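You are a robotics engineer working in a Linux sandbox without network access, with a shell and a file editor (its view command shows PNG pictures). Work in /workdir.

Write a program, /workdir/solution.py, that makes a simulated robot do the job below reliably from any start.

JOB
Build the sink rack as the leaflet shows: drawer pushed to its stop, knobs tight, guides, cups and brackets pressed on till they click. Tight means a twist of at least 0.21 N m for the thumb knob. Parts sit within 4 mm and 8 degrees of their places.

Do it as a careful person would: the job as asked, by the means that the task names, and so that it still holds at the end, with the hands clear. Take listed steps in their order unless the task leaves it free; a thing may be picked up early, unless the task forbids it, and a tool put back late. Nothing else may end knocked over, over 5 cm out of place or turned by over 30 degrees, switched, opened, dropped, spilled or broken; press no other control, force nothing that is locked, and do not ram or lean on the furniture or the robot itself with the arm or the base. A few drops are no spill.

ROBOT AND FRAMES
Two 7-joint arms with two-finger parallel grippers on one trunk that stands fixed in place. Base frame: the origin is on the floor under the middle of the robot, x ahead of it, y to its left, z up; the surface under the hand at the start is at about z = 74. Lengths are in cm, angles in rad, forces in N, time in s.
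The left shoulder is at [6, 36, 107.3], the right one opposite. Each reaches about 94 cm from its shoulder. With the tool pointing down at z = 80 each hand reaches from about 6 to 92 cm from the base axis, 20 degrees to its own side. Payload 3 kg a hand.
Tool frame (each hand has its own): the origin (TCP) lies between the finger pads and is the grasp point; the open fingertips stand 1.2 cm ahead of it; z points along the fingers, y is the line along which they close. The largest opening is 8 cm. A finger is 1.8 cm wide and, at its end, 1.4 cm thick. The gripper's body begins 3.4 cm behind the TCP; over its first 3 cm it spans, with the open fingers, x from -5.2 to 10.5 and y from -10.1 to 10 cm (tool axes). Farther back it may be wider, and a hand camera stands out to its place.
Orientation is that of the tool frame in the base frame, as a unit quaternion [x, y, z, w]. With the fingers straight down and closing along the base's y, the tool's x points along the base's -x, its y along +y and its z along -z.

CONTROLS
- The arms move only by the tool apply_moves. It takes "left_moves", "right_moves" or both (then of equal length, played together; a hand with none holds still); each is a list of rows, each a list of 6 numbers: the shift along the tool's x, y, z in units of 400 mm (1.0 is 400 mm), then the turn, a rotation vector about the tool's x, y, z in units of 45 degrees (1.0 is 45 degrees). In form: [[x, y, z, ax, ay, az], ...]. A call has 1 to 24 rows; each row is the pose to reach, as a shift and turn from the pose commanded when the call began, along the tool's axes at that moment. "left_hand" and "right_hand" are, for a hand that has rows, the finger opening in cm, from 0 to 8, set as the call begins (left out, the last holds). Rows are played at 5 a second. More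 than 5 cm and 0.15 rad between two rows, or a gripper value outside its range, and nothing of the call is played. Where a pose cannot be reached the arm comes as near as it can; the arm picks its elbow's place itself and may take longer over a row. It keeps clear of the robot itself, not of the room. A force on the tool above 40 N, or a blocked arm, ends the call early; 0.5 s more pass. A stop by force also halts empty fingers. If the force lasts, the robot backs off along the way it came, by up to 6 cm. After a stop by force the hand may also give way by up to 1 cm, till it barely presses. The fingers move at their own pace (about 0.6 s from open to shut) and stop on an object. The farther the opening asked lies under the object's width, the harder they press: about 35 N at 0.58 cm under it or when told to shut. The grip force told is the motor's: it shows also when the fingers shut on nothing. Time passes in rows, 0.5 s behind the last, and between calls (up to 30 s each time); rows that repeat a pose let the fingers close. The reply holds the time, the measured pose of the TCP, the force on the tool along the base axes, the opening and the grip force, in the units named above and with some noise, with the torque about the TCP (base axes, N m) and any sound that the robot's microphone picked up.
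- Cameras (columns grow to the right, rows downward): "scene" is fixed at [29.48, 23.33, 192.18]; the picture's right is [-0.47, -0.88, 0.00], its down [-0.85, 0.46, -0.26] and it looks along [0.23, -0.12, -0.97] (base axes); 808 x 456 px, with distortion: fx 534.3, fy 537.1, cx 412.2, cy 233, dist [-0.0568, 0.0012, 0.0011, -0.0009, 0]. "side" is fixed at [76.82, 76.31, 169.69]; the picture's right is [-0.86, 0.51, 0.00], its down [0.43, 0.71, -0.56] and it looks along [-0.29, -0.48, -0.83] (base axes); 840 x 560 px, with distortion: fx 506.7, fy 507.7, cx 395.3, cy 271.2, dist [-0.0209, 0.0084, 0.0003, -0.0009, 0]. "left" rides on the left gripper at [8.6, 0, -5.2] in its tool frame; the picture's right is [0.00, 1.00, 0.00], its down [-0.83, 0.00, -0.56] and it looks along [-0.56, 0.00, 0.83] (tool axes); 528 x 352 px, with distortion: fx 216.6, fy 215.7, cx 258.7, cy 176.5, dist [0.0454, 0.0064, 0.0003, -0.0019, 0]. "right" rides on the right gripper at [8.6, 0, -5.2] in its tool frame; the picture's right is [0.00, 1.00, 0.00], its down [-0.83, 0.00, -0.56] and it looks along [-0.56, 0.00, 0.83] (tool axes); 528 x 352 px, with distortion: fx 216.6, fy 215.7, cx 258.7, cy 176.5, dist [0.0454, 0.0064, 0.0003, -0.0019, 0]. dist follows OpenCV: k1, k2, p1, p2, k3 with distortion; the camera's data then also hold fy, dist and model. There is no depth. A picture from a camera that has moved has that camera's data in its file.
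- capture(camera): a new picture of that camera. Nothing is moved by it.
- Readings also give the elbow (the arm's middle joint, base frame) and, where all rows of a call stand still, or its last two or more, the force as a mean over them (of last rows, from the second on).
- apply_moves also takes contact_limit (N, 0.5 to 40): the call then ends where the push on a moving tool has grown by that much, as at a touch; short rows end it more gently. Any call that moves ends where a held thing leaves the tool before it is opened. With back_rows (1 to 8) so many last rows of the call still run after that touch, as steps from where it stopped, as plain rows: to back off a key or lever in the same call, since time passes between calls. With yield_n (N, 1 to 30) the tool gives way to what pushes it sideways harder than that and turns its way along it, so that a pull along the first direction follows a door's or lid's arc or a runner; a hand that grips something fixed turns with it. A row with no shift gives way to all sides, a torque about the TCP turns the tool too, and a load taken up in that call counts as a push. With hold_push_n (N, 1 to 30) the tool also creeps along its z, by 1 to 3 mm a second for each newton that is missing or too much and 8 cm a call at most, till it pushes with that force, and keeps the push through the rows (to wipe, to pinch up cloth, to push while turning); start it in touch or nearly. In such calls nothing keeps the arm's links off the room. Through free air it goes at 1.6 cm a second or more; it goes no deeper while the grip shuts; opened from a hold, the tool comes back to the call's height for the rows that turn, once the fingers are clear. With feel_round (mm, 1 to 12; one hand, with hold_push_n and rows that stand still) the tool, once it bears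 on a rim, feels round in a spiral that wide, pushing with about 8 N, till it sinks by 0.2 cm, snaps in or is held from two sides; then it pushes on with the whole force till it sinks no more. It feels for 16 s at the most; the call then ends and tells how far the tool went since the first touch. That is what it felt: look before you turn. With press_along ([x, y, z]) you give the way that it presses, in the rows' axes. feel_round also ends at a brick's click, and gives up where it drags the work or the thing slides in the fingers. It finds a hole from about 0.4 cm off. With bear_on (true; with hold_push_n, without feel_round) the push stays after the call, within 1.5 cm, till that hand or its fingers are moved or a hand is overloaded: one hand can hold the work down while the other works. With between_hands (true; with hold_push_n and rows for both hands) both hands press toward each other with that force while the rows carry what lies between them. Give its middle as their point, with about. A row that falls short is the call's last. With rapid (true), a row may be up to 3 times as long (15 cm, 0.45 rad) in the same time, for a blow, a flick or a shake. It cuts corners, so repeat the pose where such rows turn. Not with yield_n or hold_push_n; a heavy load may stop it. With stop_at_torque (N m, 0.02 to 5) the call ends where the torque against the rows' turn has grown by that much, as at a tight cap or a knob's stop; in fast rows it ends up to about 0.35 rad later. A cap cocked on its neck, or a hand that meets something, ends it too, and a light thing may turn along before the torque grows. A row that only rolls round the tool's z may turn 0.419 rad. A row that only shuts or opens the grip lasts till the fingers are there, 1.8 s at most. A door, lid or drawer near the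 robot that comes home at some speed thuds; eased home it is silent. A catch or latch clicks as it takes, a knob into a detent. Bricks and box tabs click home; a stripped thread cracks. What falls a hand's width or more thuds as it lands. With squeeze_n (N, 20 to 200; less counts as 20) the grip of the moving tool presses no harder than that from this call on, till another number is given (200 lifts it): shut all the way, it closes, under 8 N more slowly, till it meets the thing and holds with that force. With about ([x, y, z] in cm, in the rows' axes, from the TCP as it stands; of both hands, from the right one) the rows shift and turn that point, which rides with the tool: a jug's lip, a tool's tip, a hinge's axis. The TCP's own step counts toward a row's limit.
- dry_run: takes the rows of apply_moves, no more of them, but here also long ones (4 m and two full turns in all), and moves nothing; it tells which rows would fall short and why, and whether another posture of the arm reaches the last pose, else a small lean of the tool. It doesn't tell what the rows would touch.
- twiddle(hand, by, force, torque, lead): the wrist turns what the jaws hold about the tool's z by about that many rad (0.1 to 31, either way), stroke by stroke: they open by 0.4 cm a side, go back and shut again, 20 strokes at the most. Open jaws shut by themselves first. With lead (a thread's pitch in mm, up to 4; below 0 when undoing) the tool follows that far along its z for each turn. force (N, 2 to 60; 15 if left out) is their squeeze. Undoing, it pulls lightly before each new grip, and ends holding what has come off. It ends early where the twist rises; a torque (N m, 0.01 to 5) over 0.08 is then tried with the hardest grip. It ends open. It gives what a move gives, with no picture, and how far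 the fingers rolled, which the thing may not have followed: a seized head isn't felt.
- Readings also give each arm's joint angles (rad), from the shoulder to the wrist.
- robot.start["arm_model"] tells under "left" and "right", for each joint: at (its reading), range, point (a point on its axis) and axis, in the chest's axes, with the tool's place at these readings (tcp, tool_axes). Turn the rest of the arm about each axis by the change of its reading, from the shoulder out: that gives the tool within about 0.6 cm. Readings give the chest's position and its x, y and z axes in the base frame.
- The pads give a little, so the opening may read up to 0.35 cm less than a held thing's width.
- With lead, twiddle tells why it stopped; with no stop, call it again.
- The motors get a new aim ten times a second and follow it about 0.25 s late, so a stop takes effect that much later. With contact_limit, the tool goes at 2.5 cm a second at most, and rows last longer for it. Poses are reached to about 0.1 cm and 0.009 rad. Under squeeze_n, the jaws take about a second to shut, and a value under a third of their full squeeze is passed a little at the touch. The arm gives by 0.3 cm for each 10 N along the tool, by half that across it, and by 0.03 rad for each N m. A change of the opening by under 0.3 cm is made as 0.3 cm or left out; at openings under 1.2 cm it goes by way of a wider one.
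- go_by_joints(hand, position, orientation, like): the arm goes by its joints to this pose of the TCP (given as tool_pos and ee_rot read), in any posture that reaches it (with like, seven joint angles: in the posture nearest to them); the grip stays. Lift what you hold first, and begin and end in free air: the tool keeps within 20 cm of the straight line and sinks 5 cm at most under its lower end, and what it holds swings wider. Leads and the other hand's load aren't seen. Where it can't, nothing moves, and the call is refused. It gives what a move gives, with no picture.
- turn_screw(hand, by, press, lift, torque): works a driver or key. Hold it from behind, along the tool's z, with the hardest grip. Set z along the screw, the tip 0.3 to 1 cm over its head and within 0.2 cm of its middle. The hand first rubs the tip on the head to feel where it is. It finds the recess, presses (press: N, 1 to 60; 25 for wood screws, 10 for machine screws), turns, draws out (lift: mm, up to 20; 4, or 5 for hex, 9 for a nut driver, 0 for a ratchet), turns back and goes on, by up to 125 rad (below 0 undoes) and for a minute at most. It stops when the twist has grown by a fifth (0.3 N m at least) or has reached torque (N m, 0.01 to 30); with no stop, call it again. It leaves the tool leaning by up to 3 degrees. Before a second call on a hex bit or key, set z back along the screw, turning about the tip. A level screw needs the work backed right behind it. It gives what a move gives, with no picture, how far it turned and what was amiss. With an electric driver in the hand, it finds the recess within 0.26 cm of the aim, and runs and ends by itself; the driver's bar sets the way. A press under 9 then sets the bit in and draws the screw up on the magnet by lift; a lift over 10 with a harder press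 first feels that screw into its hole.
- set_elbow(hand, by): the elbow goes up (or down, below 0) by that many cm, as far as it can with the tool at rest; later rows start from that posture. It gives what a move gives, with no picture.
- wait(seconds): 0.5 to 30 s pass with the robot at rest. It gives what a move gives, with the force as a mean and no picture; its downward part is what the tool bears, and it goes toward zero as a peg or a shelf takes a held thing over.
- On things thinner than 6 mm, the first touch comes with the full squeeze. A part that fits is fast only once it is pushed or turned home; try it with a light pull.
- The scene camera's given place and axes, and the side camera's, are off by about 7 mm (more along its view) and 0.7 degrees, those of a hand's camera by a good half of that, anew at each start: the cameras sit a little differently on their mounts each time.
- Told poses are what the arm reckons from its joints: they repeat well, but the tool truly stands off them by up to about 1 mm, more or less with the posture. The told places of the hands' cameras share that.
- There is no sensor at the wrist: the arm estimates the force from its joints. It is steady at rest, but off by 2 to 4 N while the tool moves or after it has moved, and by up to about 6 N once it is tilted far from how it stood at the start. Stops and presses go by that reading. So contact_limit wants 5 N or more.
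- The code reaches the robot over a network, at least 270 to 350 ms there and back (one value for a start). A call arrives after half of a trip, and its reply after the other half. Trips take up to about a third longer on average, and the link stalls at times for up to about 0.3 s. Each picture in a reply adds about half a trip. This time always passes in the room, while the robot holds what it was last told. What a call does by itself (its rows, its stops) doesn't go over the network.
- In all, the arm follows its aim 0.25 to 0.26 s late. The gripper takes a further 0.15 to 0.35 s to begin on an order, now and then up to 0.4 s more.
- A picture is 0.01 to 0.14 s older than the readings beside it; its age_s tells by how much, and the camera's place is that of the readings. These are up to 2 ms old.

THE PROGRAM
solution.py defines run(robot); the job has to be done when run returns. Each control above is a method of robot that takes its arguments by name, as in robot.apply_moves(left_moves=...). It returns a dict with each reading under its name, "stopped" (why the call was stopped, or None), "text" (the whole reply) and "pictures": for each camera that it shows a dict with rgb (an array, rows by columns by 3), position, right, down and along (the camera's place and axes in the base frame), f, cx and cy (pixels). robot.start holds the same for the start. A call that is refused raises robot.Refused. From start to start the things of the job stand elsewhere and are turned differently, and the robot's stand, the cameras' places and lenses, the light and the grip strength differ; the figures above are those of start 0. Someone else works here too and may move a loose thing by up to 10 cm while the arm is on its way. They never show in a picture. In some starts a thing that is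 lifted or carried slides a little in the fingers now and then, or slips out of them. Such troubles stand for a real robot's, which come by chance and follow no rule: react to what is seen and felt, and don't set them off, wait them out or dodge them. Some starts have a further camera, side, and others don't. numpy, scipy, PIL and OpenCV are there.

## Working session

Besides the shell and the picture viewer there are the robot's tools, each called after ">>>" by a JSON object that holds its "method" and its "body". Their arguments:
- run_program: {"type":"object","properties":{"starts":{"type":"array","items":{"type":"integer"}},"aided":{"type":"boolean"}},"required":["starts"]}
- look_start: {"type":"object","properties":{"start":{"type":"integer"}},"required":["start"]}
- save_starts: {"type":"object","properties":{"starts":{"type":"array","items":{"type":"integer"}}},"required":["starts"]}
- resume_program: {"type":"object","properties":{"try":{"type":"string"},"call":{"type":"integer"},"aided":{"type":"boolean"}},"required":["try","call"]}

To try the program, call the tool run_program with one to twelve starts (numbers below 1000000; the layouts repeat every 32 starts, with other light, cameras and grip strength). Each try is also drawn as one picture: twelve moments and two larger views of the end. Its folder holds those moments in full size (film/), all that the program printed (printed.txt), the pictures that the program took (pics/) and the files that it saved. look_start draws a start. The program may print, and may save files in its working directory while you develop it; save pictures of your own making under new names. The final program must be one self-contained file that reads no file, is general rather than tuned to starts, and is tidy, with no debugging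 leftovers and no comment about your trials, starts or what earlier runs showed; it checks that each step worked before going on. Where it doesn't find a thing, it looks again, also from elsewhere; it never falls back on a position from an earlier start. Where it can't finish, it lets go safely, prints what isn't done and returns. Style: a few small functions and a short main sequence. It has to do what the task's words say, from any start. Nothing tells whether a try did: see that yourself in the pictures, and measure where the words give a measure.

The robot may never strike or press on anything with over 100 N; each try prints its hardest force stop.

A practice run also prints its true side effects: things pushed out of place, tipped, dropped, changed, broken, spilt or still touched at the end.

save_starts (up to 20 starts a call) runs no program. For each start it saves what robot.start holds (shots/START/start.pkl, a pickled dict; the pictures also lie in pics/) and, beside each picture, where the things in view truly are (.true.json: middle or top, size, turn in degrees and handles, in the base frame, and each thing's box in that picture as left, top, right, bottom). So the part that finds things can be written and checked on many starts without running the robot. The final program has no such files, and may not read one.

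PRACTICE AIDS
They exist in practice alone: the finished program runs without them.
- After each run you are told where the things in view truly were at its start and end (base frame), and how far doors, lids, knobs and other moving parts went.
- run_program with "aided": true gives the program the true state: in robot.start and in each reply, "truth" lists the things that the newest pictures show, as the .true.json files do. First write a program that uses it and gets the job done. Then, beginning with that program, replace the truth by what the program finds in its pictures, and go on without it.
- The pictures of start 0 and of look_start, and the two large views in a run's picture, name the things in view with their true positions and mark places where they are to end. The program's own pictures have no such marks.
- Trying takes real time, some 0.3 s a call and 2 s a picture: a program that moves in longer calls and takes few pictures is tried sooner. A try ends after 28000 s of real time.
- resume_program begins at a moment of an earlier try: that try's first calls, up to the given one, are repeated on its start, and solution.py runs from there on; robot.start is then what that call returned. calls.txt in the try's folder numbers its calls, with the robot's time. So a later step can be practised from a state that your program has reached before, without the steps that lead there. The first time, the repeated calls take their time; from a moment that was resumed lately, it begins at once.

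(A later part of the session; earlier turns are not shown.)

```bash
cd /workdir; cat src/e_look.py src/f_stock.py
```

```text
# ------------------------------------------------------------------ looking

SLANTS = (20, 34, 48)


def capture(arm):
    return View(arm, arm.shop.call('capture', camera=arm.side)['pictures'][arm.side])


def vantages(arm, points, distance, slants, left_out):
    """Tool poses from which the camera looks at the points, the lines of sight, and the cost of each."""
    middle, relief, in_sight = points.mean(0), arm.shop.relief(), arm.shop.relief(*left_out)
    headings, rolls = (range(0, 360, 20), (0, 180)) if arm.other.load else (range(0, 360, 30), (0,))
    cameras = np.array([shift(middle) @ turn(Z, heading) @ turn(X, 180 - slant) @ shift(0, 0, -distance * stretch) @ turn(Z, roll)
                        for heading, slant, stretch, roll in itertools.product(headings, slants, (1, 1.25, 1.55, 1.95), rolls)])
    tools, eyes = cameras @ inv(MOUNT), cameras[:, :3, 3]
    costs, joints = arm.costs(tools, relief)
    costs += 2.5 * (np.linalg.norm(eyes - middle, axis=1) / distance - 1)
    if arm.other.load:
        for kind, pose in ((hand_kind(round(arm.other.width, 1)), arm.other.pose), (arm.other.load.kind, arm.other.pose @ arm.other.hold)):
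            costs += [5 * kind.shape.hides(carry(inv(pose), points), carry(inv(pose), eye)).mean() for eye in eyes]
        costs[arm.gaps(joints) < 3.2] = np.inf
    costs[relief.headroom(carry(tools, arm.outline()), relief.wide) < 1.5] = np.inf
    rays = unit(eyes[:, None] - points)
    sights = points[:, None] + rays[:, :, None] * np.arange(1.5, distance, 0.5)[:, None]
    costs += 5 * (in_sight.headroom(sights, in_sight.top) < -0.3).mean(1)
    return tools, unit(eyes - middle), costs


def look(arm, points, distance, count, slants=SLANTS, left_out=(), had=()):
    """Pictures of the points from several sides, other than those of the views already had."""
    points, views = np.atleast_2d(points), []
    tools, lines, costs = vantages(arm, points, distance, slants, left_out)

    def likeness(line):
        return 6 * np.maximum(0, 1 - np.linalg.norm(lines - line, axis=1) / 0.85)

    costs += sum(likeness(unit(view.eye - points.mean(0))) for view in had)
    for _ in range(count + 5):
        if len(views) == count or not np.isfinite(costs).any():
            break
        best = np.argmin(costs + np.linalg.norm(twist(inv(arm.pose) @ tools)[:, 3:], axis=1) * 0.4)
        try:
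            arm.travel(tools[best], None if arm.load else WIDEST)
            views.append(capture(arm))
        except Blocked as trouble:
            print(trouble)
        costs += likeness(lines[best])
        costs[best] = np.inf
    return views


class Shop:
    """The robot, its arms and what is known of the things on the table."""

    def __init__(self, robot):
        self.robot, self.readings, self.things = robot, dict(robot.start), []
        self.arms = [Arm(self, 'left'), Arm(self, 'right')]
        self.known, self.table, self.ground = False, None, np.full(Relief.SIZE, TABLE, np.float32)
        self.clicks, self.pops, self.setbacks, self.last_seen = 0, 0, 0, {}

    def call(self, name, **arguments):
        """Gives an order to the robot; counts the catches heard to take or to let go, and notices a load that is lost."""
        try:
            reply = getattr(self.robot, name)(**arguments)
        except self.robot.Refused as refusal:
            raise Blocked(f'the robot refused: {refusal}') from refusal
        self.readings.update(reply)
        heard = ''.join(line for line in reply.get('text', '').splitlines() if line.startswith('heard'))
        self.clicks += heard.count('snap')
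        self.pops += heard.count('pop')
        if 'left the tool' in (reply.get('stopped') or ''):
            self.call('wait', seconds=1.5)
        for arm in self.arms:
            if arm.load and arm.width < min(arm.grip.width / 2, 0.6):
                lost, arm.load = Thing(arm.load.kind, arm.pose @ arm.hold), None
                self.last_seen[lost.kind] = lost
                raise Trouble(f'the {lost.kind.name} has left the {arm.side} hand')
        return reply

    @property
    def base(self):
        return self.all(BASE)[0]

    @property
    def wall(self):
        """How far ahead the wall behind the table is, at the least."""
        return TABLE_DEPTH + (30 if self.table is None else Relief.CORNER[0] + Relief.CELL * (self.table.max(1) > 0).argmax())

    @property
    def holder(self):
        return next((arm for arm in self.arms if arm.load), None)

    def move(self, thing, pose):
        """Notes a new pose of the thing; the parts of the rack move together."""
        change = pose @ inv(thing.pose)
        for other in self.things:
            if other is thing or thing.fitted and other.fitted:
                other.pose = change @ other.pose

    def missing(self, kind):
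        """How many things of that kind are not accounted for."""
        return COUNTS[kind] - len(self.all(kind)) - any(arm.load and arm.load.kind is kind for arm in self.arms)

    def whims(self, costs):
        """Random extra costs that grow with each setback, so that a step is tried in new ways."""
        return RANDOM.random(np.shape(costs)) * 1.5 * self.setbacks

    def forget(self, thing):
        self.things.remove(thing)
        self.last_seen[thing.kind] = thing

    def all(self, kind):
        return [thing for thing in self.things if thing.kind is kind]

    def without(self, *left_out):
        return [thing for thing in self.things if thing not in left_out]

    def relief(self, *left_out):
        return Relief(self.without(*left_out) if self.known else [UNSEEN], self.ground)

    def loose(self, kind):
        return [thing for thing in self.all(kind) if not thing.fitted]

    def on_table(self, spot, margin):
        return Relief.under(spot, self.table) > margin

    def reach(self, spot):
        """How far out the nearer arm has to reach for the spot."""
        return min(arm.reach(spot) for arm in self.arms)

    def at_hand(self, spot):
        return self.on_table(spot, -1.5) and self.reach(spot) < 95

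    def handiest_arm(self, spot):
        return min(self.arms, key=lambda arm: abs(arm.reach(spot) - EASY_REACH))


# ------------------------------------------------------------------ taking stock

def table_top(views):
    """Map of how far inside the table's edge each spot is."""
    def steps(brightness):
        return np.convolve(brightness, np.repeat([1, -1], 8), 'same')

    bright, top = plan(views, 'pale', TABLE) > 0.45, np.zeros(Relief.SIZE, np.uint8)
    front, depth = steps(bright.mean(1))[10:250].argmax() + 10, int(TABLE_DEPTH / Relief.CELL)
    sides = steps(bright[front:front + depth // 2].mean(0))
    top[front:front + depth, sides[:Relief.SIZE[1] // 2].argmax():sides[:-10].argmin()] = 1
    return Relief.CELL * (cv2.distanceTransform(top, cv2.DIST_L2, 3) - cv2.distanceTransform(1 - top, cv2.DIST_L2, 3))


def cloths(views):
    """Heights of the cloths on the table."""
    cloth = (plan(views, 'blue', TABLE + 1) + plan(views, 'red', TABLE + 1) > 0.35).astype(np.uint8)
    cloth = cv2.morphologyEx(cloth, cv2.MORPH_CLOSE, np.ones((3, 3)))
    cloth &= cv2.dilate(cv2.erode(cloth, np.ones((19, 19))), np.ones((49, 49)))
    return TABLE + np.minimum(4, 1.5 * Relief.CELL * cv2.distanceTransform(cloth, cv2.DIST_L2, 3))


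def likeliest(kind, poses, views, others):
    """The merit and pose of a big thing that stands level near one of the poses."""
    judge = Judge(kind, carry(np.array(poses), kind.shape.middle).mean(0), views, others, 5, 10)
    best = np.argsort([judge.score(pose) for pose in poses])[-3:]
    things = [Thing(kind, judge.climb(poses[k], kind.spread(poses[k]) * ALONG_TABLE / 2, 50)[1]) for k in best]
    return best_of((merit(thing, views, others, kind.slack(thing.pose) * (2, 2, 0, 0, 0, 1)), thing.pose) for thing in things)


def furnish(shop, kind, poses, views):
    """Adds a tray or the leaflet, which stands near one of the poses."""
    worth, pose = likeliest(kind, poses, views, shop.things)
    if worth:
        shop.things.append(Thing(kind, pose))


def behind(base):
    """Where the leaflet may stand."""
    return [shift(base.middle[0] + x, base.middle[1] + y, TABLE) @ turn(Z, yaw) @ LEAFLET.rests[0]
            for x in np.arange(14, 31, 1.5) for y in np.arange(-9, 10, 1.5) for yaw in range(-105, -74, 6)]


def beneath(part):
    """Where the tray under a part may lie."""
    return [shift(part.middle[0] + x, part.middle[1] + y, TABLE) @ turn(Z, -90) for x in range(-17, 6, 2) for y in range(-13, 10, 2)]


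def survey(shop, forward, sideways, distance, slants):
    """Pictures of the whole table."""
    views = []
    for arm, columns in zip(shop.arms, sideways):
        for k, y in enumerate(columns):
            for x in forward[::(-1) ** k]:
                views += look(arm, (x, y, TABLE), distance, 1, slants)
    return views


def calibrate(arm):
    """Finds how the hand's camera really sits, from pictures of the base; returns these."""
    base, others = arm.shop.base, arm.shop.without(arm.shop.base)
    for _ in range(3):
        views = look(arm, carry(base.pose, [(u, v, 2) for u, v in STUDS]), 19, 5, (8, 30, 48))
        for reach in (1, 1.5, 1):
            trial, arm.camera_fix, agreement = Thing(BASE, base.pose), SAME, 0
            for _ in range(2 * (len(views) > 3)):
                trial.pose[2, 3] = TABLE
                agreement = fit(trial, views, others, BASE.slack(base.pose) * (reach, reach, 0.2, 0.5, 0.5, reach), camera_spread=CAMERA_SLACK)
            DEBUG and print(arm.side, len(views), round(agreement, 2), (twist(arm.camera_fix) * [1, 1, 1, 57, 57, 57]).round(2), trial.middle.round(2))
            if agreement > 0.33:
                base.pose = trial.pose
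                return views
        arm.camera_fix = SAME
        inspect(arm, base)
    raise Trouble(f'the {arm.side} camera cannot be calibrated')


def within(distance, middle):
    return lambda spot: np.linalg.norm((spot - middle)[:2]) < distance


def close_views(arm, thing, count=2, farther=0, had=(), slants=SLANTS):
    """Pictures of the thing; a free other hand takes those that this one cannot."""
    points, views = carry(thing.pose, thing.kind.shape.points[::len(thing.kind.shape.points) // 14]), []
    for taker in (arm,) if arm.shop.holder else (arm, arm.other):
        if len(views) < count:
            views += look(taker, points, 10 + thing.kind.shape.radius + farther, count - len(views), slants, [thing], [*had, *views])
    return views


def inspect(arm, thing):
    """Looks closely at a loose thing, or for it round its place, and corrects its pose. Returns the views that show it."""
    shop, kind = arm.shop, thing.kind
    for count, farther in ((2, 0), (2, 10), (3, 0)):
        views = close_views(arm, thing, count, farther)
        worth, pose = search(kind, views, shop.without(thing), within(14, thing.middle), [thing.pose])
        DEBUG and print('inspect', kind.name, thing.middle.round(1), len(views), round(worth, 2), pose is None or np.round(gap(pose, thing.pose), 1))
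        moved = worth > DOUBTFUL and np.linalg.norm(carry(pose, kind.shape.middle) - thing.middle)
        if worth > DOUBTFUL:
            thing.pose = pose
        if worth > SURE and moved < 3 and not farther:
            return views
        if worth < DOUBTFUL and farther:
            break
    return []


def gather(shop, kind, views, closely, leads=()):
    """Adds what the views show of the missing things of that kind."""
    refuted = []
    while shop.missing(kind) and len(refuted) < 3:
        worth, pose = search(kind, views, shop.things, lambda spot: shop.at_hand(spot) and not any(near(spot) for near in refuted), leads)
        DEBUG and print('gather', kind.name, round(worth, 2), pose is None or carry(pose, kind.shape.middle).round(1))
        if worth < DOUBTFUL:
            return
        thing, leads = Thing(kind, pose), ()
        shop.things.append(thing)
        if closely and not inspect(shop.handiest_arm(thing.middle), thing):
            shop.things.remove(thing)
            refuted.append(within(3, carry(pose, kind.shape.middle)))


def look_again(shop, kind):
    """Looks for a missing thing round and under where one was last seen, then all over the table. It may now lie askew."""
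    if kind in shop.last_seen:
        last, relief = shop.last_seen.pop(kind), shop.relief()
        kind.leans = kind.leans or [turn(axis, side * 8) for axis in (X, Y) for side in SIDES]
        last.pose = raised(last.pose, -relief.headroom(carry(last.pose, kind.shape.points), relief.top))
        shop.things.append(last)
        ring = last.middle + np.c_[circle(5, sides=8), np.zeros(8)]
        views = look(shop.handiest_arm(last.middle), ring, 22 + kind.shape.radius / 2, 4, (10, 25, 40), [last])
        shop.things.remove(last)
        gather(shop, kind, views, True, [last.pose])
    if shop.missing(kind):
        forward = np.arange(RANDOM.uniform(36, 46), 92, 16)
        sideways = np.array([(14, 31, 48, 65), (2, -15, -32, -49)]) + RANDOM.uniform(-6, 6)
        gather(shop, kind, survey(shop, forward, sideways, 21, (5, 15, 28)), True)


def find_big_parts(shop):
    """Surveys the table, if need be again from elsewhere, till the big parts are found; returns the views."""
    views = []
    for offset in (0, 7, -7):
        views += survey(shop, np.add((50, 76), offset), np.add(((12, 35, 58), (10, -15, -40)), offset), 33, (10, 22))
        shop.table = table_top(views)
        for kind in (BASE, DRAWER, POST, SHELF, CUP):
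            gather(shop, kind, views, False)
        if not any(map(shop.missing, (BASE, DRAWER, POST, SHELF))):
            break
    for kind in filter(shop.missing, (BASE, DRAWER, SHELF)):
        raise Trouble(f'the {kind.name} is nowhere to be seen')
    return views


def take_stock(shop):
    """Finds all the parts and the things round them, and calibrates the cameras."""
    overview = find_big_parts(shop)
    views, cloth = list(overview), cloths(overview)
    base = shop.base
    furnish(shop, LEAFLET, behind(base), views)
    base.fitted, shop.known, shop.ground = True, True, np.maximum(cloth, TABLE + 4)
    for arm in shop.arms[::-1]:
        views += calibrate(arm)
    shop.things = shop.without(*shop.all(CUP))
    furnish(shop, DRAWER_TRAY, beneath(shop.all(DRAWER)[0]), views)
    furnish(shop, SHELF_TRAY, beneath(shop.all(SHELF)[0]), views)
    for thing in shop.without(base):
        (settle if thing.kind in COUNTS else refit)(thing, views, shop.without(thing))
    small = (CUP, ROD, BRACKET, KNOB, GUIDE)
    for kind in small:
        gather(shop, kind, views, False)
    shop.table, shop.ground = table_top(overview), cloths(overview)
    for kind in (DRAWER, *small):
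        for thing in shop.all(kind):
            if not inspect(shop.handiest_arm(thing.middle), thing):
                shop.things.remove(thing)
        gather(shop, kind, views, True)


CAMERA_SLACK = np.repeat([0.25, 0.005], 3)
DEBUG = 0
```

```bash
cd /workdir; cat src/g_hold.py
```

```text
# ------------------------------------------------------------------ choosing grips

HANDOVER = 3.0


def loosely(grip):
    """The grip as it is for letting go."""
    return replace(grip, play=max(0.3, (1.4 - grip.width) / 2), give=0.02)


def fitted_in(grip, pose, relief, points):
    """The grip, if need be narrower or shallower, so that the hand has room round a thing in that pose."""
    tool, best = pose @ grip.pose, replace(grip, cost=np.inf)
    for trial, extra in ((grip, 0), (replace(grip, play=min(grip.play, 0.4)), 1.2)):
        back = max(0, 0.1 - relief.headroom(carry(tool, hand_skin(trial.width, trial.opening)), relief.top)) / -tool[2, 2]
        room = back <= grip.give and outside(trial.boxes(), carry(inv(backed(tool, back + 0.25)), points))
        cost = grip.cost + extra + 4 * back + 4 * max(0, 0.7 - room) + 1 + tool[2, 2]
        if room > (0.12 if extra else 0.3) and cost < best.cost:
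            best = replace(trial, pose=backed(grip.pose, back), cost=cost, give=grip.give - back)
        if room > 0.5 and back < 0.2:
            break
    return best


def weigh_grips(arms, thing, grips, world):
    """Each grip as it suits the thing among those of the world, and its cost for each arm; endless where there is no way."""
    others = [other for other in world if other is not thing]
    relief = Relief(others, arms[0].shop.ground)
    points = np.vstack([carry(other.pose, other.kind.shape.points) for other in others])
    points = points[np.argsort(np.linalg.norm(points - thing.middle, axis=1))[:2500]]
    tools = thing.pose @ np.array([grip.pose for grip in grips])
    costs, upright = np.full((len(arms), len(grips)), np.inf), tools[:, 2, 2] < -0.6
    upright[upright] = relief.headroom(carry(backed(tools[upright], 6), hand_skin(WIDEST, WIDEST)[::2]), relief.near) > 0
    for arm, row in zip(arms, costs) if upright.any() else ():
        row[upright] = np.maximum(*(arm.costs(backed(tools[upright], way), relief)[0] for way in (0, 6)))
    grips = [fitted_in(grip, thing.pose, relief, points) if reached else grip for grip, reached in zip(grips, np.isfinite(costs).any(0))]
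    return grips, costs + [grip.cost for grip in grips]


def grip_of(arm):
    return loosely(replace(arm.grip, pose=inv(arm.hold), cost=0))


def place_costs(arm, place):
    """What it costs to fit the load as it is held, for each of its like poses."""
    kind, grip = arm.load.kind, grip_of(arm)
    grips = [replace(grip, pose=same @ grip.pose, cost=0 if grip.fits else np.inf) for same in kind.alike]
    return weigh_grips([arm], Thing(kind, place), grips, arm.shop.things)[1][0]


def pass_costs(kind, grip, least_room=0.15):
    """What it costs to pass the part from that grip to each grip of the other hand."""
    room = box_gaps(loosely(grip).boxes(), np.array([other.boxes() for other in kind.grips]),
                    inv(grip.pose) @ np.array([other.pose for other in kind.grips]))
    return np.where(room > least_room, HANDOVER + 4 * np.maximum(0, 0.7 - room) + [other.cost for other in kind.grips], np.inf)


@functools.cache
def all_pass_costs(kind):
    rows = {family: pass_costs(kind, grip) for family, grip in {grip.family: grip for grip in kind.grips}.items()}
    return np.array([rows[grip.family] for grip in kind.grips])


def costs_to_go(shop, kind, place, world):
    """For each arm and each grip: the least cost of getting the part, so held, to its place."""
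    fitting = [loosely(grip) for grip in kind.grips if grip.fits]
    costs, families = weigh_grips(shop.arms, Thing(kind, place), fitting, world)[1], np.array([grip.family for grip in fitting])
    direct = to_go = np.array([costs[:, families == grip.family].min(1, initial=np.inf) for grip in kind.grips]).T
    for _ in range(3 * np.isinf(direct).any()):
        to_go = np.minimum(direct, (all_pass_costs(kind) + to_go[::-1, None]).min(2))
    return to_go


def best_pick(arms, thing, world, to_go=0, grips=None):
    """The cost, arm and grip of the best way to take the thing, by its own grips or by those given."""
    grips, costs = weigh_grips(arms, thing, grips or thing.kind.grips, world)
    side, k = np.unravel_index((costs + to_go + arms[0].shop.whims(costs)).argmin(), costs.shape)
    return (costs + to_go)[side, k], arms[side], grips[k]


# ------------------------------------------------------------------ holding

HELD = np.array([0.15, 0.06, 0.12, 0.025, 0.04, 0.02])
SLID = np.array([0.45, 0, 0.45, 0, 0.14, 0])


def tool_basis(tool, thing):
    """Turns steps along and about the tool's axes into steps of the thing about its middle."""
    basis = np.kron(np.eye(2), tool[:3, :3])
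    basis[:3, 3:] = np.cross(tool[:3, :3].T, thing.middle - tool[:3, 3]).T
    return basis


def load_seen(arm, views):
    """The load as the views show it in the fingers."""
    kind, tool, others, views = arm.load.kind, arm.pose, arm.shop.things, [view.of_load() for view in views]
    stayed = Thing(kind, tool @ arm.hold)
    basis, judge = tool_basis(tool, stayed), Judge(kind, stayed.middle, views, others)
    slid = Thing(kind, judge.climb(stayed.pose, SLID, 50, basis)[1])
    merits = [np.sqrt(fit(thing, views, others, HELD, basis) * max(0, judge.score(thing.pose))) for thing in (stayed, slid)]
    has_slid = merits[1] > max(0.3, 1.15 * merits[0] + 0.02)
    DEBUG and print('  held', arm.side, len(views), round(arm.width, 2), np.round(merits, 2), *((twist(inv(tool) @ t.pose @ inv(arm.hold)) * [1, 1, 1, 57, 57, 57]).round(2) for t in (stayed, slid)[:1 + int(has_slid)]), 'SLID' * int(has_slid))
    return slid if has_slid else stayed


def strayed(thing, pose):
    """How far any point of the thing is from where it would be in that pose."""
    corners = thing.kind.shape.corners
    return np.linalg.norm(carry(thing.pose, corners) - carry(pose, corners), axis=1).max()


def see_load(arm, views):
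    """Corrects by the views how the load sits in the fingers; returns by how much."""
    seen = load_seen(arm, views)
    change = strayed(seen, arm.pose @ arm.hold)
    arm.load.pose, arm.hold = seen.pose, inv(arm.pose) @ seen.pose
    return change


def creep(arm, goal, step=0.5, limit=12):
    """Moves gently to the goal; tells whether it got there without a touch."""
    stopped = arm.play(between(arm.pose, goal, step) + [goal], contact_limit=limit)['stopped']
    DEBUG and stopped and print('  touch', np.round(gap(arm.pose, goal), 2), arm.reading('wrist_force'), stopped[-60:])
    return not stopped


def clasp(arm, thing, grip):
    """Moves in from in front of the grip and closes the fingers on the thing. A shallow grip goes as deep as it can."""
    goal = thing.pose @ grip.pose
    arm.slide(backed(goal, 2.8), 1.2, opening=grip.opening)
    if not (creep(arm, goal) if grip.give > 0.3 else creep(arm, backed(goal, 0.6)) and creep(arm, backed(goal, -0.25), 0.12, 7)):
        arm.slide(backed(arm.pose, 0.12))
    for _ in range(2):
        short = -(inv(goal) @ arm.pose)[2, 3]
        if short > min(grip.give, 0.3) + 0.2 or not arm.play([arm.pose] * 3, 0)['stopped']:
            break
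    DEBUG and print('  clasp', arm.side, grip.width, arm.width, arm.reading('grasp_force'), arm.reading('wrist_force'), round(short, 2))
    if not -min(0.4, grip.width / 2) < arm.width - grip.width < 0.15 or arm.reading('grasp_force') < 20:
        arm.play([arm.pose] * 2, grip.opening)
        arm.slide(backed(goal, 6), 1)
        raise Trouble(f'the {arm.side} hand did not get hold of the {thing.kind.name}')
    arm.load, arm.grip, arm.hold = thing, grip, inv(backed(grip.pose, short))


def let_go(arm):
    """Opens the fingers; the load stays where it is."""
    load, arm.load = arm.load, None
    load.pose = arm.pose @ arm.hold
    if not arm.other.load:
        arm.shop.things.append(load)
    arm.play([arm.pose] * 2, loosely(arm.grip).opening)


def press(arm, force, poses=(), rows=12, **options):
    """Pushes straight down with that force, and keeps the push through the poses."""
    reply = arm.play([arm.pose] * rows + list(poses), hold_push_n=force, press_along=(-arm.pose[2, :3]).tolist(), **options)
    DEBUG and print('  press', force, options, brief(reply))
    return reply


def come_before(arm, thing, grip, views):
    """Brings the open hand in front of the grip, and corrects the thing's pose by a last picture."""
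    arm.travel(backed(thing.pose @ grip.pose, 6), WIDEST)
    view, before, others = capture(arm), thing.pose, arm.shop.without(thing)
    worth = merit(Thing(thing.kind, before), [view], others)
    DEBUG and print('  front', round(worth, 2))
    if worth < DOUBTFUL:
        raise Trouble(f'the {thing.kind.name} has moved')
    merit(thing, views + [view], others, thing.kind.slack(before) * (0.5, 0.5, 0.3, 0.1, 0.1, 0.5))
    DEBUG and print('  shift', np.round(gap(before, thing.pose), 2))


def pick_up(shop, thing, views, to_go=0):
    """Lifts the thing that the views show; returns the arm that holds it."""
    cost, arm, grip = best_pick(shop.arms, thing, shop.things, to_go)
    DEBUG and print('pick', thing.kind.name, thing.middle.round(1), arm.side, grip.pose[:3, 3].round(1), grip.width, grip.play, round(cost, 1), round(grip.cost, 1), round(grip.give, 2), (thing.pose @ grip.pose)[:3, 2].round(2))
    if np.isinf(cost):
        raise Trouble(f'there is no way to take the {thing.kind.name}')
    come_before(arm, thing, grip, views)
    clasp(arm, thing, grip)
    shop.things.remove(thing)
    arm.slide(raised(arm.pose, 2.5), 0.6)
    arm.slide(raised(arm.pose, 3))
    DEBUG and load_seen(arm, [capture(arm)])
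    return arm


# ------------------------------------------------------------------ moving things to where they can be taken

EASY, AWKWARD = 4.5, 6.0


def open_places(arm, world):
    """Poses in which the arm can lay its load on a flat, free part of the table, and their costs; the roomiest first."""
    shop, kind, count = arm.shop, arm.load.kind, 6000
    relief = Relief(world, shop.ground)
    ways = np.array([turn(Z, yaw) @ rest @ same for rest in kind.rests for same in kind.alike for yaw in range(0, 360, 15)])
    upright = -(ways @ inv(arm.hold))[:, 2, 2]
    poses = ways[RANDOM.choice(np.flatnonzero(upright >= upright.max() - 0.05), count)]
    spots = RANDOM.uniform((30, -70), (85, 80), (count, 2))
    floors, corners = Relief.under(spots, relief.top), carry(poses, kind.shape.corners)
    poses[:, :3, 3] = np.c_[spots, floors - corners[..., 2].min(1)]
    points = carry(poses, kind.shape.points[::len(kind.shape.points) // 60])
    touching, cramped = (Relief.under(points, layer).max(1) > floors + 0.05 for layer in (relief.near, relief.wide))
    free = np.flatnonzero((floors < TABLE + 0.5) & ~touching & shop.on_table(points, 4.5 if kind.spin is None else 9).all(1))
    costs = 30 * cramped + Relief.under(spots, relief.crowding) + np.linalg.norm(spots - shop.base.middle[:2], axis=1) / 12
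    free = free[np.argsort(costs[free])[:900]]
    costs = costs[free] + (arm.costs(poses[free] @ inv(arm.hold), relief)[0] if len(free) else 0)
    best = {tuple(spots[k] // 4): (cost, poses[k]) for cost, k in sorted(zip(costs, free), reverse=True) if cost < np.inf}
    return sorted(best.values(), key=lambda place: place[0])


def put_down(arm, later=(), to_go=0, clear_of=None):
    """Lays the load where it is easily taken again, also among the things as they will stand later,
    and where it leaves a hand room at the thing that it is to keep clear of."""
    def suits(pose):
        fits = np.isfinite(weigh_grips([arm], Thing(kind, raised(pose, 0.2)), [grip_of(arm)], shop.things)[1]).all()
        grips = clear_of and clear_of.kind.grips + pins(clear_of, clear_of.middle)
        return fits and (not clear_of or best_pick(shop.arms, clear_of, [*shop.things, Thing(kind, pose)], grips=grips)[0] < np.inf)

    shop, kind = arm.shop, arm.load.kind
    places = ((cost / 3 + min(50, best_pick(shop.arms, Thing(kind, pose), later or shop.things, to_go)[0]), pose)
              for cost, pose in open_places(arm, [*shop.things, *later]) if suits(pose))
    for _, pose in sorted(itertools.islice(places, 14), key=lambda place: place[0])[:3]:
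        DEBUG and print('put down', kind.name, pose[:3, 3].round(1))
        tool = pose @ inv(arm.hold)
        arm.travel(raised(tool, 2.5))
        if not (creep(arm, raised(tool, 0.6)) and creep(arm, raised(tool, -0.7), 0.15, 6)):
            let_go(arm)
            return arm.withdraw(6)
    raise Trouble(f'there is no room to lay the {kind.name} down')


def pins(thing, spot):
    """Grips that press with shut fingers on the top of the thing at that spot."""
    height = Relief.under(spot[:2] + np.vstack([circle(0.4), circle(0.9)]), Relief([thing], np.zeros(Relief.SIZE)).top).max()
    upright = turn(Z, np.degrees(np.arctan2(*thing.pose[1::-1, 1])))
    grips = [grip for yaw in range(0, 180, 30)
             for grip in pinch(np.r_[spot[:2], height], -Z, (upright @ turn(Z, yaw))[:3, 1], 0, leaning(20, 35), play=0, give=0.15)]
    return [replace(grip, pose=inv(thing.pose) @ grip.pose) for grip in grips]


def bear_on(arm, tool):
    """Brings the shut fingers down on what stands under that pose; tells whether they bear on it."""
    arm.slide(backed(tool, 2.8), 1.2, opening=0)
    return creep(arm, raised(tool, 0.7)) and not creep(arm, raised(tool, -0.5), 0.15, 6)


def free_ways(shop, thing, others):
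    """Shifts by which the thing can slide without meeting anything, rolling or nearing the table's edge; the shortest first."""
    relief, points = Relief(others, shop.ground), carry(thing.pose, thing.kind.shape.points)
    axis = None if thing.kind.spin is None else thing.pose[:3, :3] @ thing.kind.spin

    def caught(way):
        return (Relief.under(points + way, relief.top) > points[:, 2] + 0.3).mean()

    def free(way):
        rolls = axis is not None and abs(axis[2]) < 0.8 and abs(np.cross(axis, way)[2]) > 1
        return not rolls and caught(way) <= caught(0) * (np.linalg.norm(way) < 2.5) and shop.on_table(points + way, 2.5).all()

    headings = [pose[:3, 0] for pose in turns(Z, 24) if all(pose[:3, 0] @ heading < 0.7 for heading in thing.stuck)]
    for distance in range(1, 23):
        headings = [heading for heading in headings if free(distance * heading)]
        if distance in (2, 4, 6, 9, 13, 17, 22):
            yield from sorted((distance * heading for heading in headings), key=lambda way: Relief.under(thing.middle + way, relief.crowding))[:8]


def plan_drag(shop, thing, wanted):
    """The arm, the pin and the shift that draw the thing to the nearest place that is wanted, or None."""
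    others = [other for other in shop.without(thing) if not (thing.fitted and other.fitted)]
    grips, costs = weigh_grips(shop.arms, thing, pins(thing, thing.middle), shop.things)
    for way in free_ways(shop, thing, others) if np.isfinite(costs).any() else ():
        moved = [Thing(thing.kind, shift(way * part) @ thing.pose) for part in (0.35, 0.7, 1)]
        goal = laid_flat(moved[-1], others)[0]
        total = costs + (sum(weigh_grips(shop.arms, stage, grips, others)[1] for stage in moved) if wanted(goal) else np.inf)
        if np.isfinite(total).any():
            side, k = np.unravel_index((total + shop.whims(total)).argmin(), total.shape)
            return shop.arms[side], grips[k], way
    return None


def drag(thing, views, arm, pin, way):
    """Draws the thing along the table under the shut fingers."""
    DEBUG and print('drag', thing.kind.name, thing.middle.round(1), way.round(1), (thing.pose @ pin.pose)[:3, 2].round(2))
    come_before(arm, thing, pin, views)
    if bear_on(arm, thing.pose @ pin.pose):
        start = arm.pose
        if press(arm, 16 if thing.kind is BASE else 7, between(start, shift(way) @ start, 0.35), 3)['stopped']:
            thing.stuck.append(unit(way))
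        arm.shop.move(thing, shift(*(arm.pose - start)[:2, 3], 0) @ thing.pose)
    arm.withdraw(6)


def scrutinise(shop, thing):
    """Looks closely at the thing and corrects its pose and those of its neighbours; returns the views."""
    views = inspect(shop.handiest_arm(thing.middle), thing)
    if not views:
        shop.forget(thing)
        raise Trouble(f'the {thing.kind.name} is not where it was')
    for other in shop.without(thing):
        if np.linalg.norm(other.middle - thing.middle) < other.kind.shape.radius + thing.kind.shape.radius + 3 and not other.fitted:
            (settle if other.kind in COUNTS else refit)(other, views, shop.without(other))
    return views


def ease(shop, thing, *gone):
    """The cost of the easiest grip on the thing, once those others are gone."""
    return best_pick(shop.arms, thing, shop.without(thing, *gone))[0]


def way_out(shop, thing):
    """A drag that makes the thing easy to take, or at least possible, or else brings it nearer; None if it needs none or has none."""
    cost = ease(shop, thing)
    wishes = [lambda goal, bar=bar: ease(shop, goal, thing) < bar for bar in (EASY, 2 * AWKWARD) if cost > bar + 1.5]
    if np.isinf(cost) and shop.reach(thing.middle) > FULL_REACH:
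        wishes += [lambda goal, gain=gain: shop.reach(goal.middle) < shop.reach(thing.middle) - gain for gain in (4, 1)]
    return next(filter(None, (plan_drag(shop, thing, wish) for wish in wishes)), None)


def hindrance(shop, thing):
    """The smallest loose part without which the thing could be taken or dragged, or None."""
    for other in sorted(shop.without(thing), key=lambda other: other.kind.shape.radius):
        if other.kind in COUNTS and not other.fitted and within(18, thing.middle)(other.middle) and ease(shop, other) < np.inf:
            cleared = copy.copy(shop)
            cleared.things = shop.without(other)
            if ease(cleared, thing) < np.inf or way_out(cleared, thing):
                return other
    return None


def free_up(shop, thing):
    """Looks at the thing and, while no grip on it is easy, drags it clear or takes a neighbour away. Returns views of it."""
    for _ in range(4):
        views = scrutinise(shop, thing)
        if plan := way_out(shop, thing):
            drag(thing, views, *plan)
        elif other := np.isinf(ease(shop, thing)) and hindrance(shop, thing):
            put_down(pick_up(shop, other, scrutinise(shop, other)), finished(shop), clear_of=thing)
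        else:
            return views
    return scrutinise(shop, thing)


def take(shop, things, to_go):
    """Takes the handiest of the things by a grip that leads to its place; returns the arm that holds it."""
    def effort(thing):
        cost = best_pick(shop.arms, thing, shop.things, to_go)[0]
        plan = np.isinf(cost) and way_out(shop, thing)
        freed = Thing(thing.kind, shift(plan[2]) @ thing.pose) if plan else thing
        return shop.whims(0) + (cost if cost < np.inf else 30 + min(20, ease(shop, freed, thing)))

    for _ in range(3):
        thing = min(things, key=effort)
        views = free_up(shop, thing)
        cost, _, grip = best_pick(shop.arms, thing, shop.things, to_go)
        if np.isfinite(cost) and grip.cost < max(AWKWARD, ease(shop, thing) + 2):
            break
        put_down(pick_up(shop, thing, views), to_go=to_go)
    return pick_up(shop, thing, views, to_go)


# ------------------------------------------------------------------ passing from hand to hand

def meeting(giver, grip):
    """Poses of the two tools in which the other hand can take the load by that grip, or None."""
    shop, taker, count = giver.shop, giver.other, 9000
    tools = np.tile(SAME, (count, 1, 1))
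    tools[:, :3, :3] = Rotation.random(count, random_state=RANDOM).as_matrix()
    tools[:, :3, 3] = RANDOM.uniform((42, -22, 84), (70, 28, 108), (count, 3))
    pairs = np.stack([tools, tools @ giver.hold @ grip.pose], axis=1)
    ahead = pairs[:, :, :3, 2]
    inward = ahead[..., 1] * -np.sign([giver.pivots[0, 1], taker.pivots[0, 1]])
    pairs = pairs[((inward > 0.1) & (ahead[..., 2] < 0.15) & (ahead[..., 0] > -0.5)).all(1) & shop.on_table(tools[:, :3, 3], 10)][:700]
    relief, spot = shop.relief(), pairs[:, 0, :3, 3]
    costs = (spot[:, 2] - TABLE) / 8 + Relief.under(spot, relief.crowding) / 3 + np.maximum(0, 20 - Relief.under(spot, shop.table)) / 6
    for way in (0, 13):
        best = np.argsort(costs)[:700 if way == 0 else 60]
        pairs, costs, joints = pairs[best], costs[best], []
        for arm, goals in zip((giver, taker), backed(pairs, way).swapaxes(0, 1)):
            strain, postures = arm.costs(goals, relief)
            costs = costs + strain + np.linalg.norm(postures - arm.joints, axis=1) / 10
            costs[relief.headroom(carry(goals, arm.outline()[::3]), relief.wide) < 2] = np.inf
            joints.append(postures)
        costs[giver.arm_gaps(*joints) < 2] = np.inf
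    DEBUG and print('  meeting', np.isfinite(costs).sum(), costs.min().round(1), pairs[costs.argmin(), 0, :3, 3].round(), pairs[costs.argmin(), :, :3, 2].round(2).tolist())
    return pairs[costs.argmin()] if np.isfinite(costs).any() else None


def hand_over(giver, grip, tools):
    """Passes the load to the other hand, which takes it by that grip."""
    taker, load = giver.other, giver.load
    with contextlib.suppress(Blocked):
        taker.travel(backed(tools[1], 13), WIDEST, 2)
    giver.travel(backed(tools[0], 13), None, 2)
    if gap(taker.pose, backed(tools[1], 13))[0] > 1:
        taker.travel(backed(tools[1], 13), WIDEST, 2)
    giver.slide(tools[0])
    try:
        taker.slide(backed(tools[1], 6))
        see_load(giver, [capture(giver), capture(taker)])
        if not np.isfinite(pass_costs(load.kind, grip_of(giver), -0.05)[load.kind.grips.index(grip)]):
            raise Trouble(f'the {load.kind.name} has slid in the fingers')
        clasp(taker, load, grip)
        let_go(giver)
        giver.withdraw(7)
        see_load(taker, [capture(taker), capture(giver)])
    finally:
        (giver if taker.load else taker).withdraw(9)


def fetch(shop, kind, place):
    """Gets a part of that kind into a hand that can fit it; returns that arm, and which of its like poses the part is to take."""
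    in_the_way = [thing for thing in shop.loose(kind) if within(3.5, Thing(kind, place).middle)(thing.middle) and thing.middle[2] > place[2, 3] - 5]
    to_go = costs_to_go(shop, kind, place, shop.without(*in_the_way))
    if np.isinf(to_go).all():
        raise Trouble(f'no hand can reach the place of the {kind.name}')
    arm = shop.holder or take(shop, in_the_way or shop.loose(kind), to_go)
    for _ in range(6):
        direct, onward = place_costs(arm, place), pass_costs(kind, grip_of(arm)) + to_go[shop.arms.index(arm.other)]
        DEBUG and print('  options', arm.side, direct.min().round(1), onward.min().round(1), onward.argmin())
        better = (kind.grips[k] for k in np.argsort(onward + shop.whims(onward))[:8] if onward[k] < direct.min())
        grip, tools = next(((grip, tools) for grip in better if (tools := meeting(arm, grip)) is not None), (None, None))
        if grip:
            hand_over(arm, grip, tools)
            arm = arm.other
        elif np.isfinite(direct).any():
            return arm, kind.alike[direct.argmin()]
        else:
            break
    put_down(arm, to_go=to_go)
    raise Trouble(f'that grip on the {kind.name} does not take it to its place')
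```

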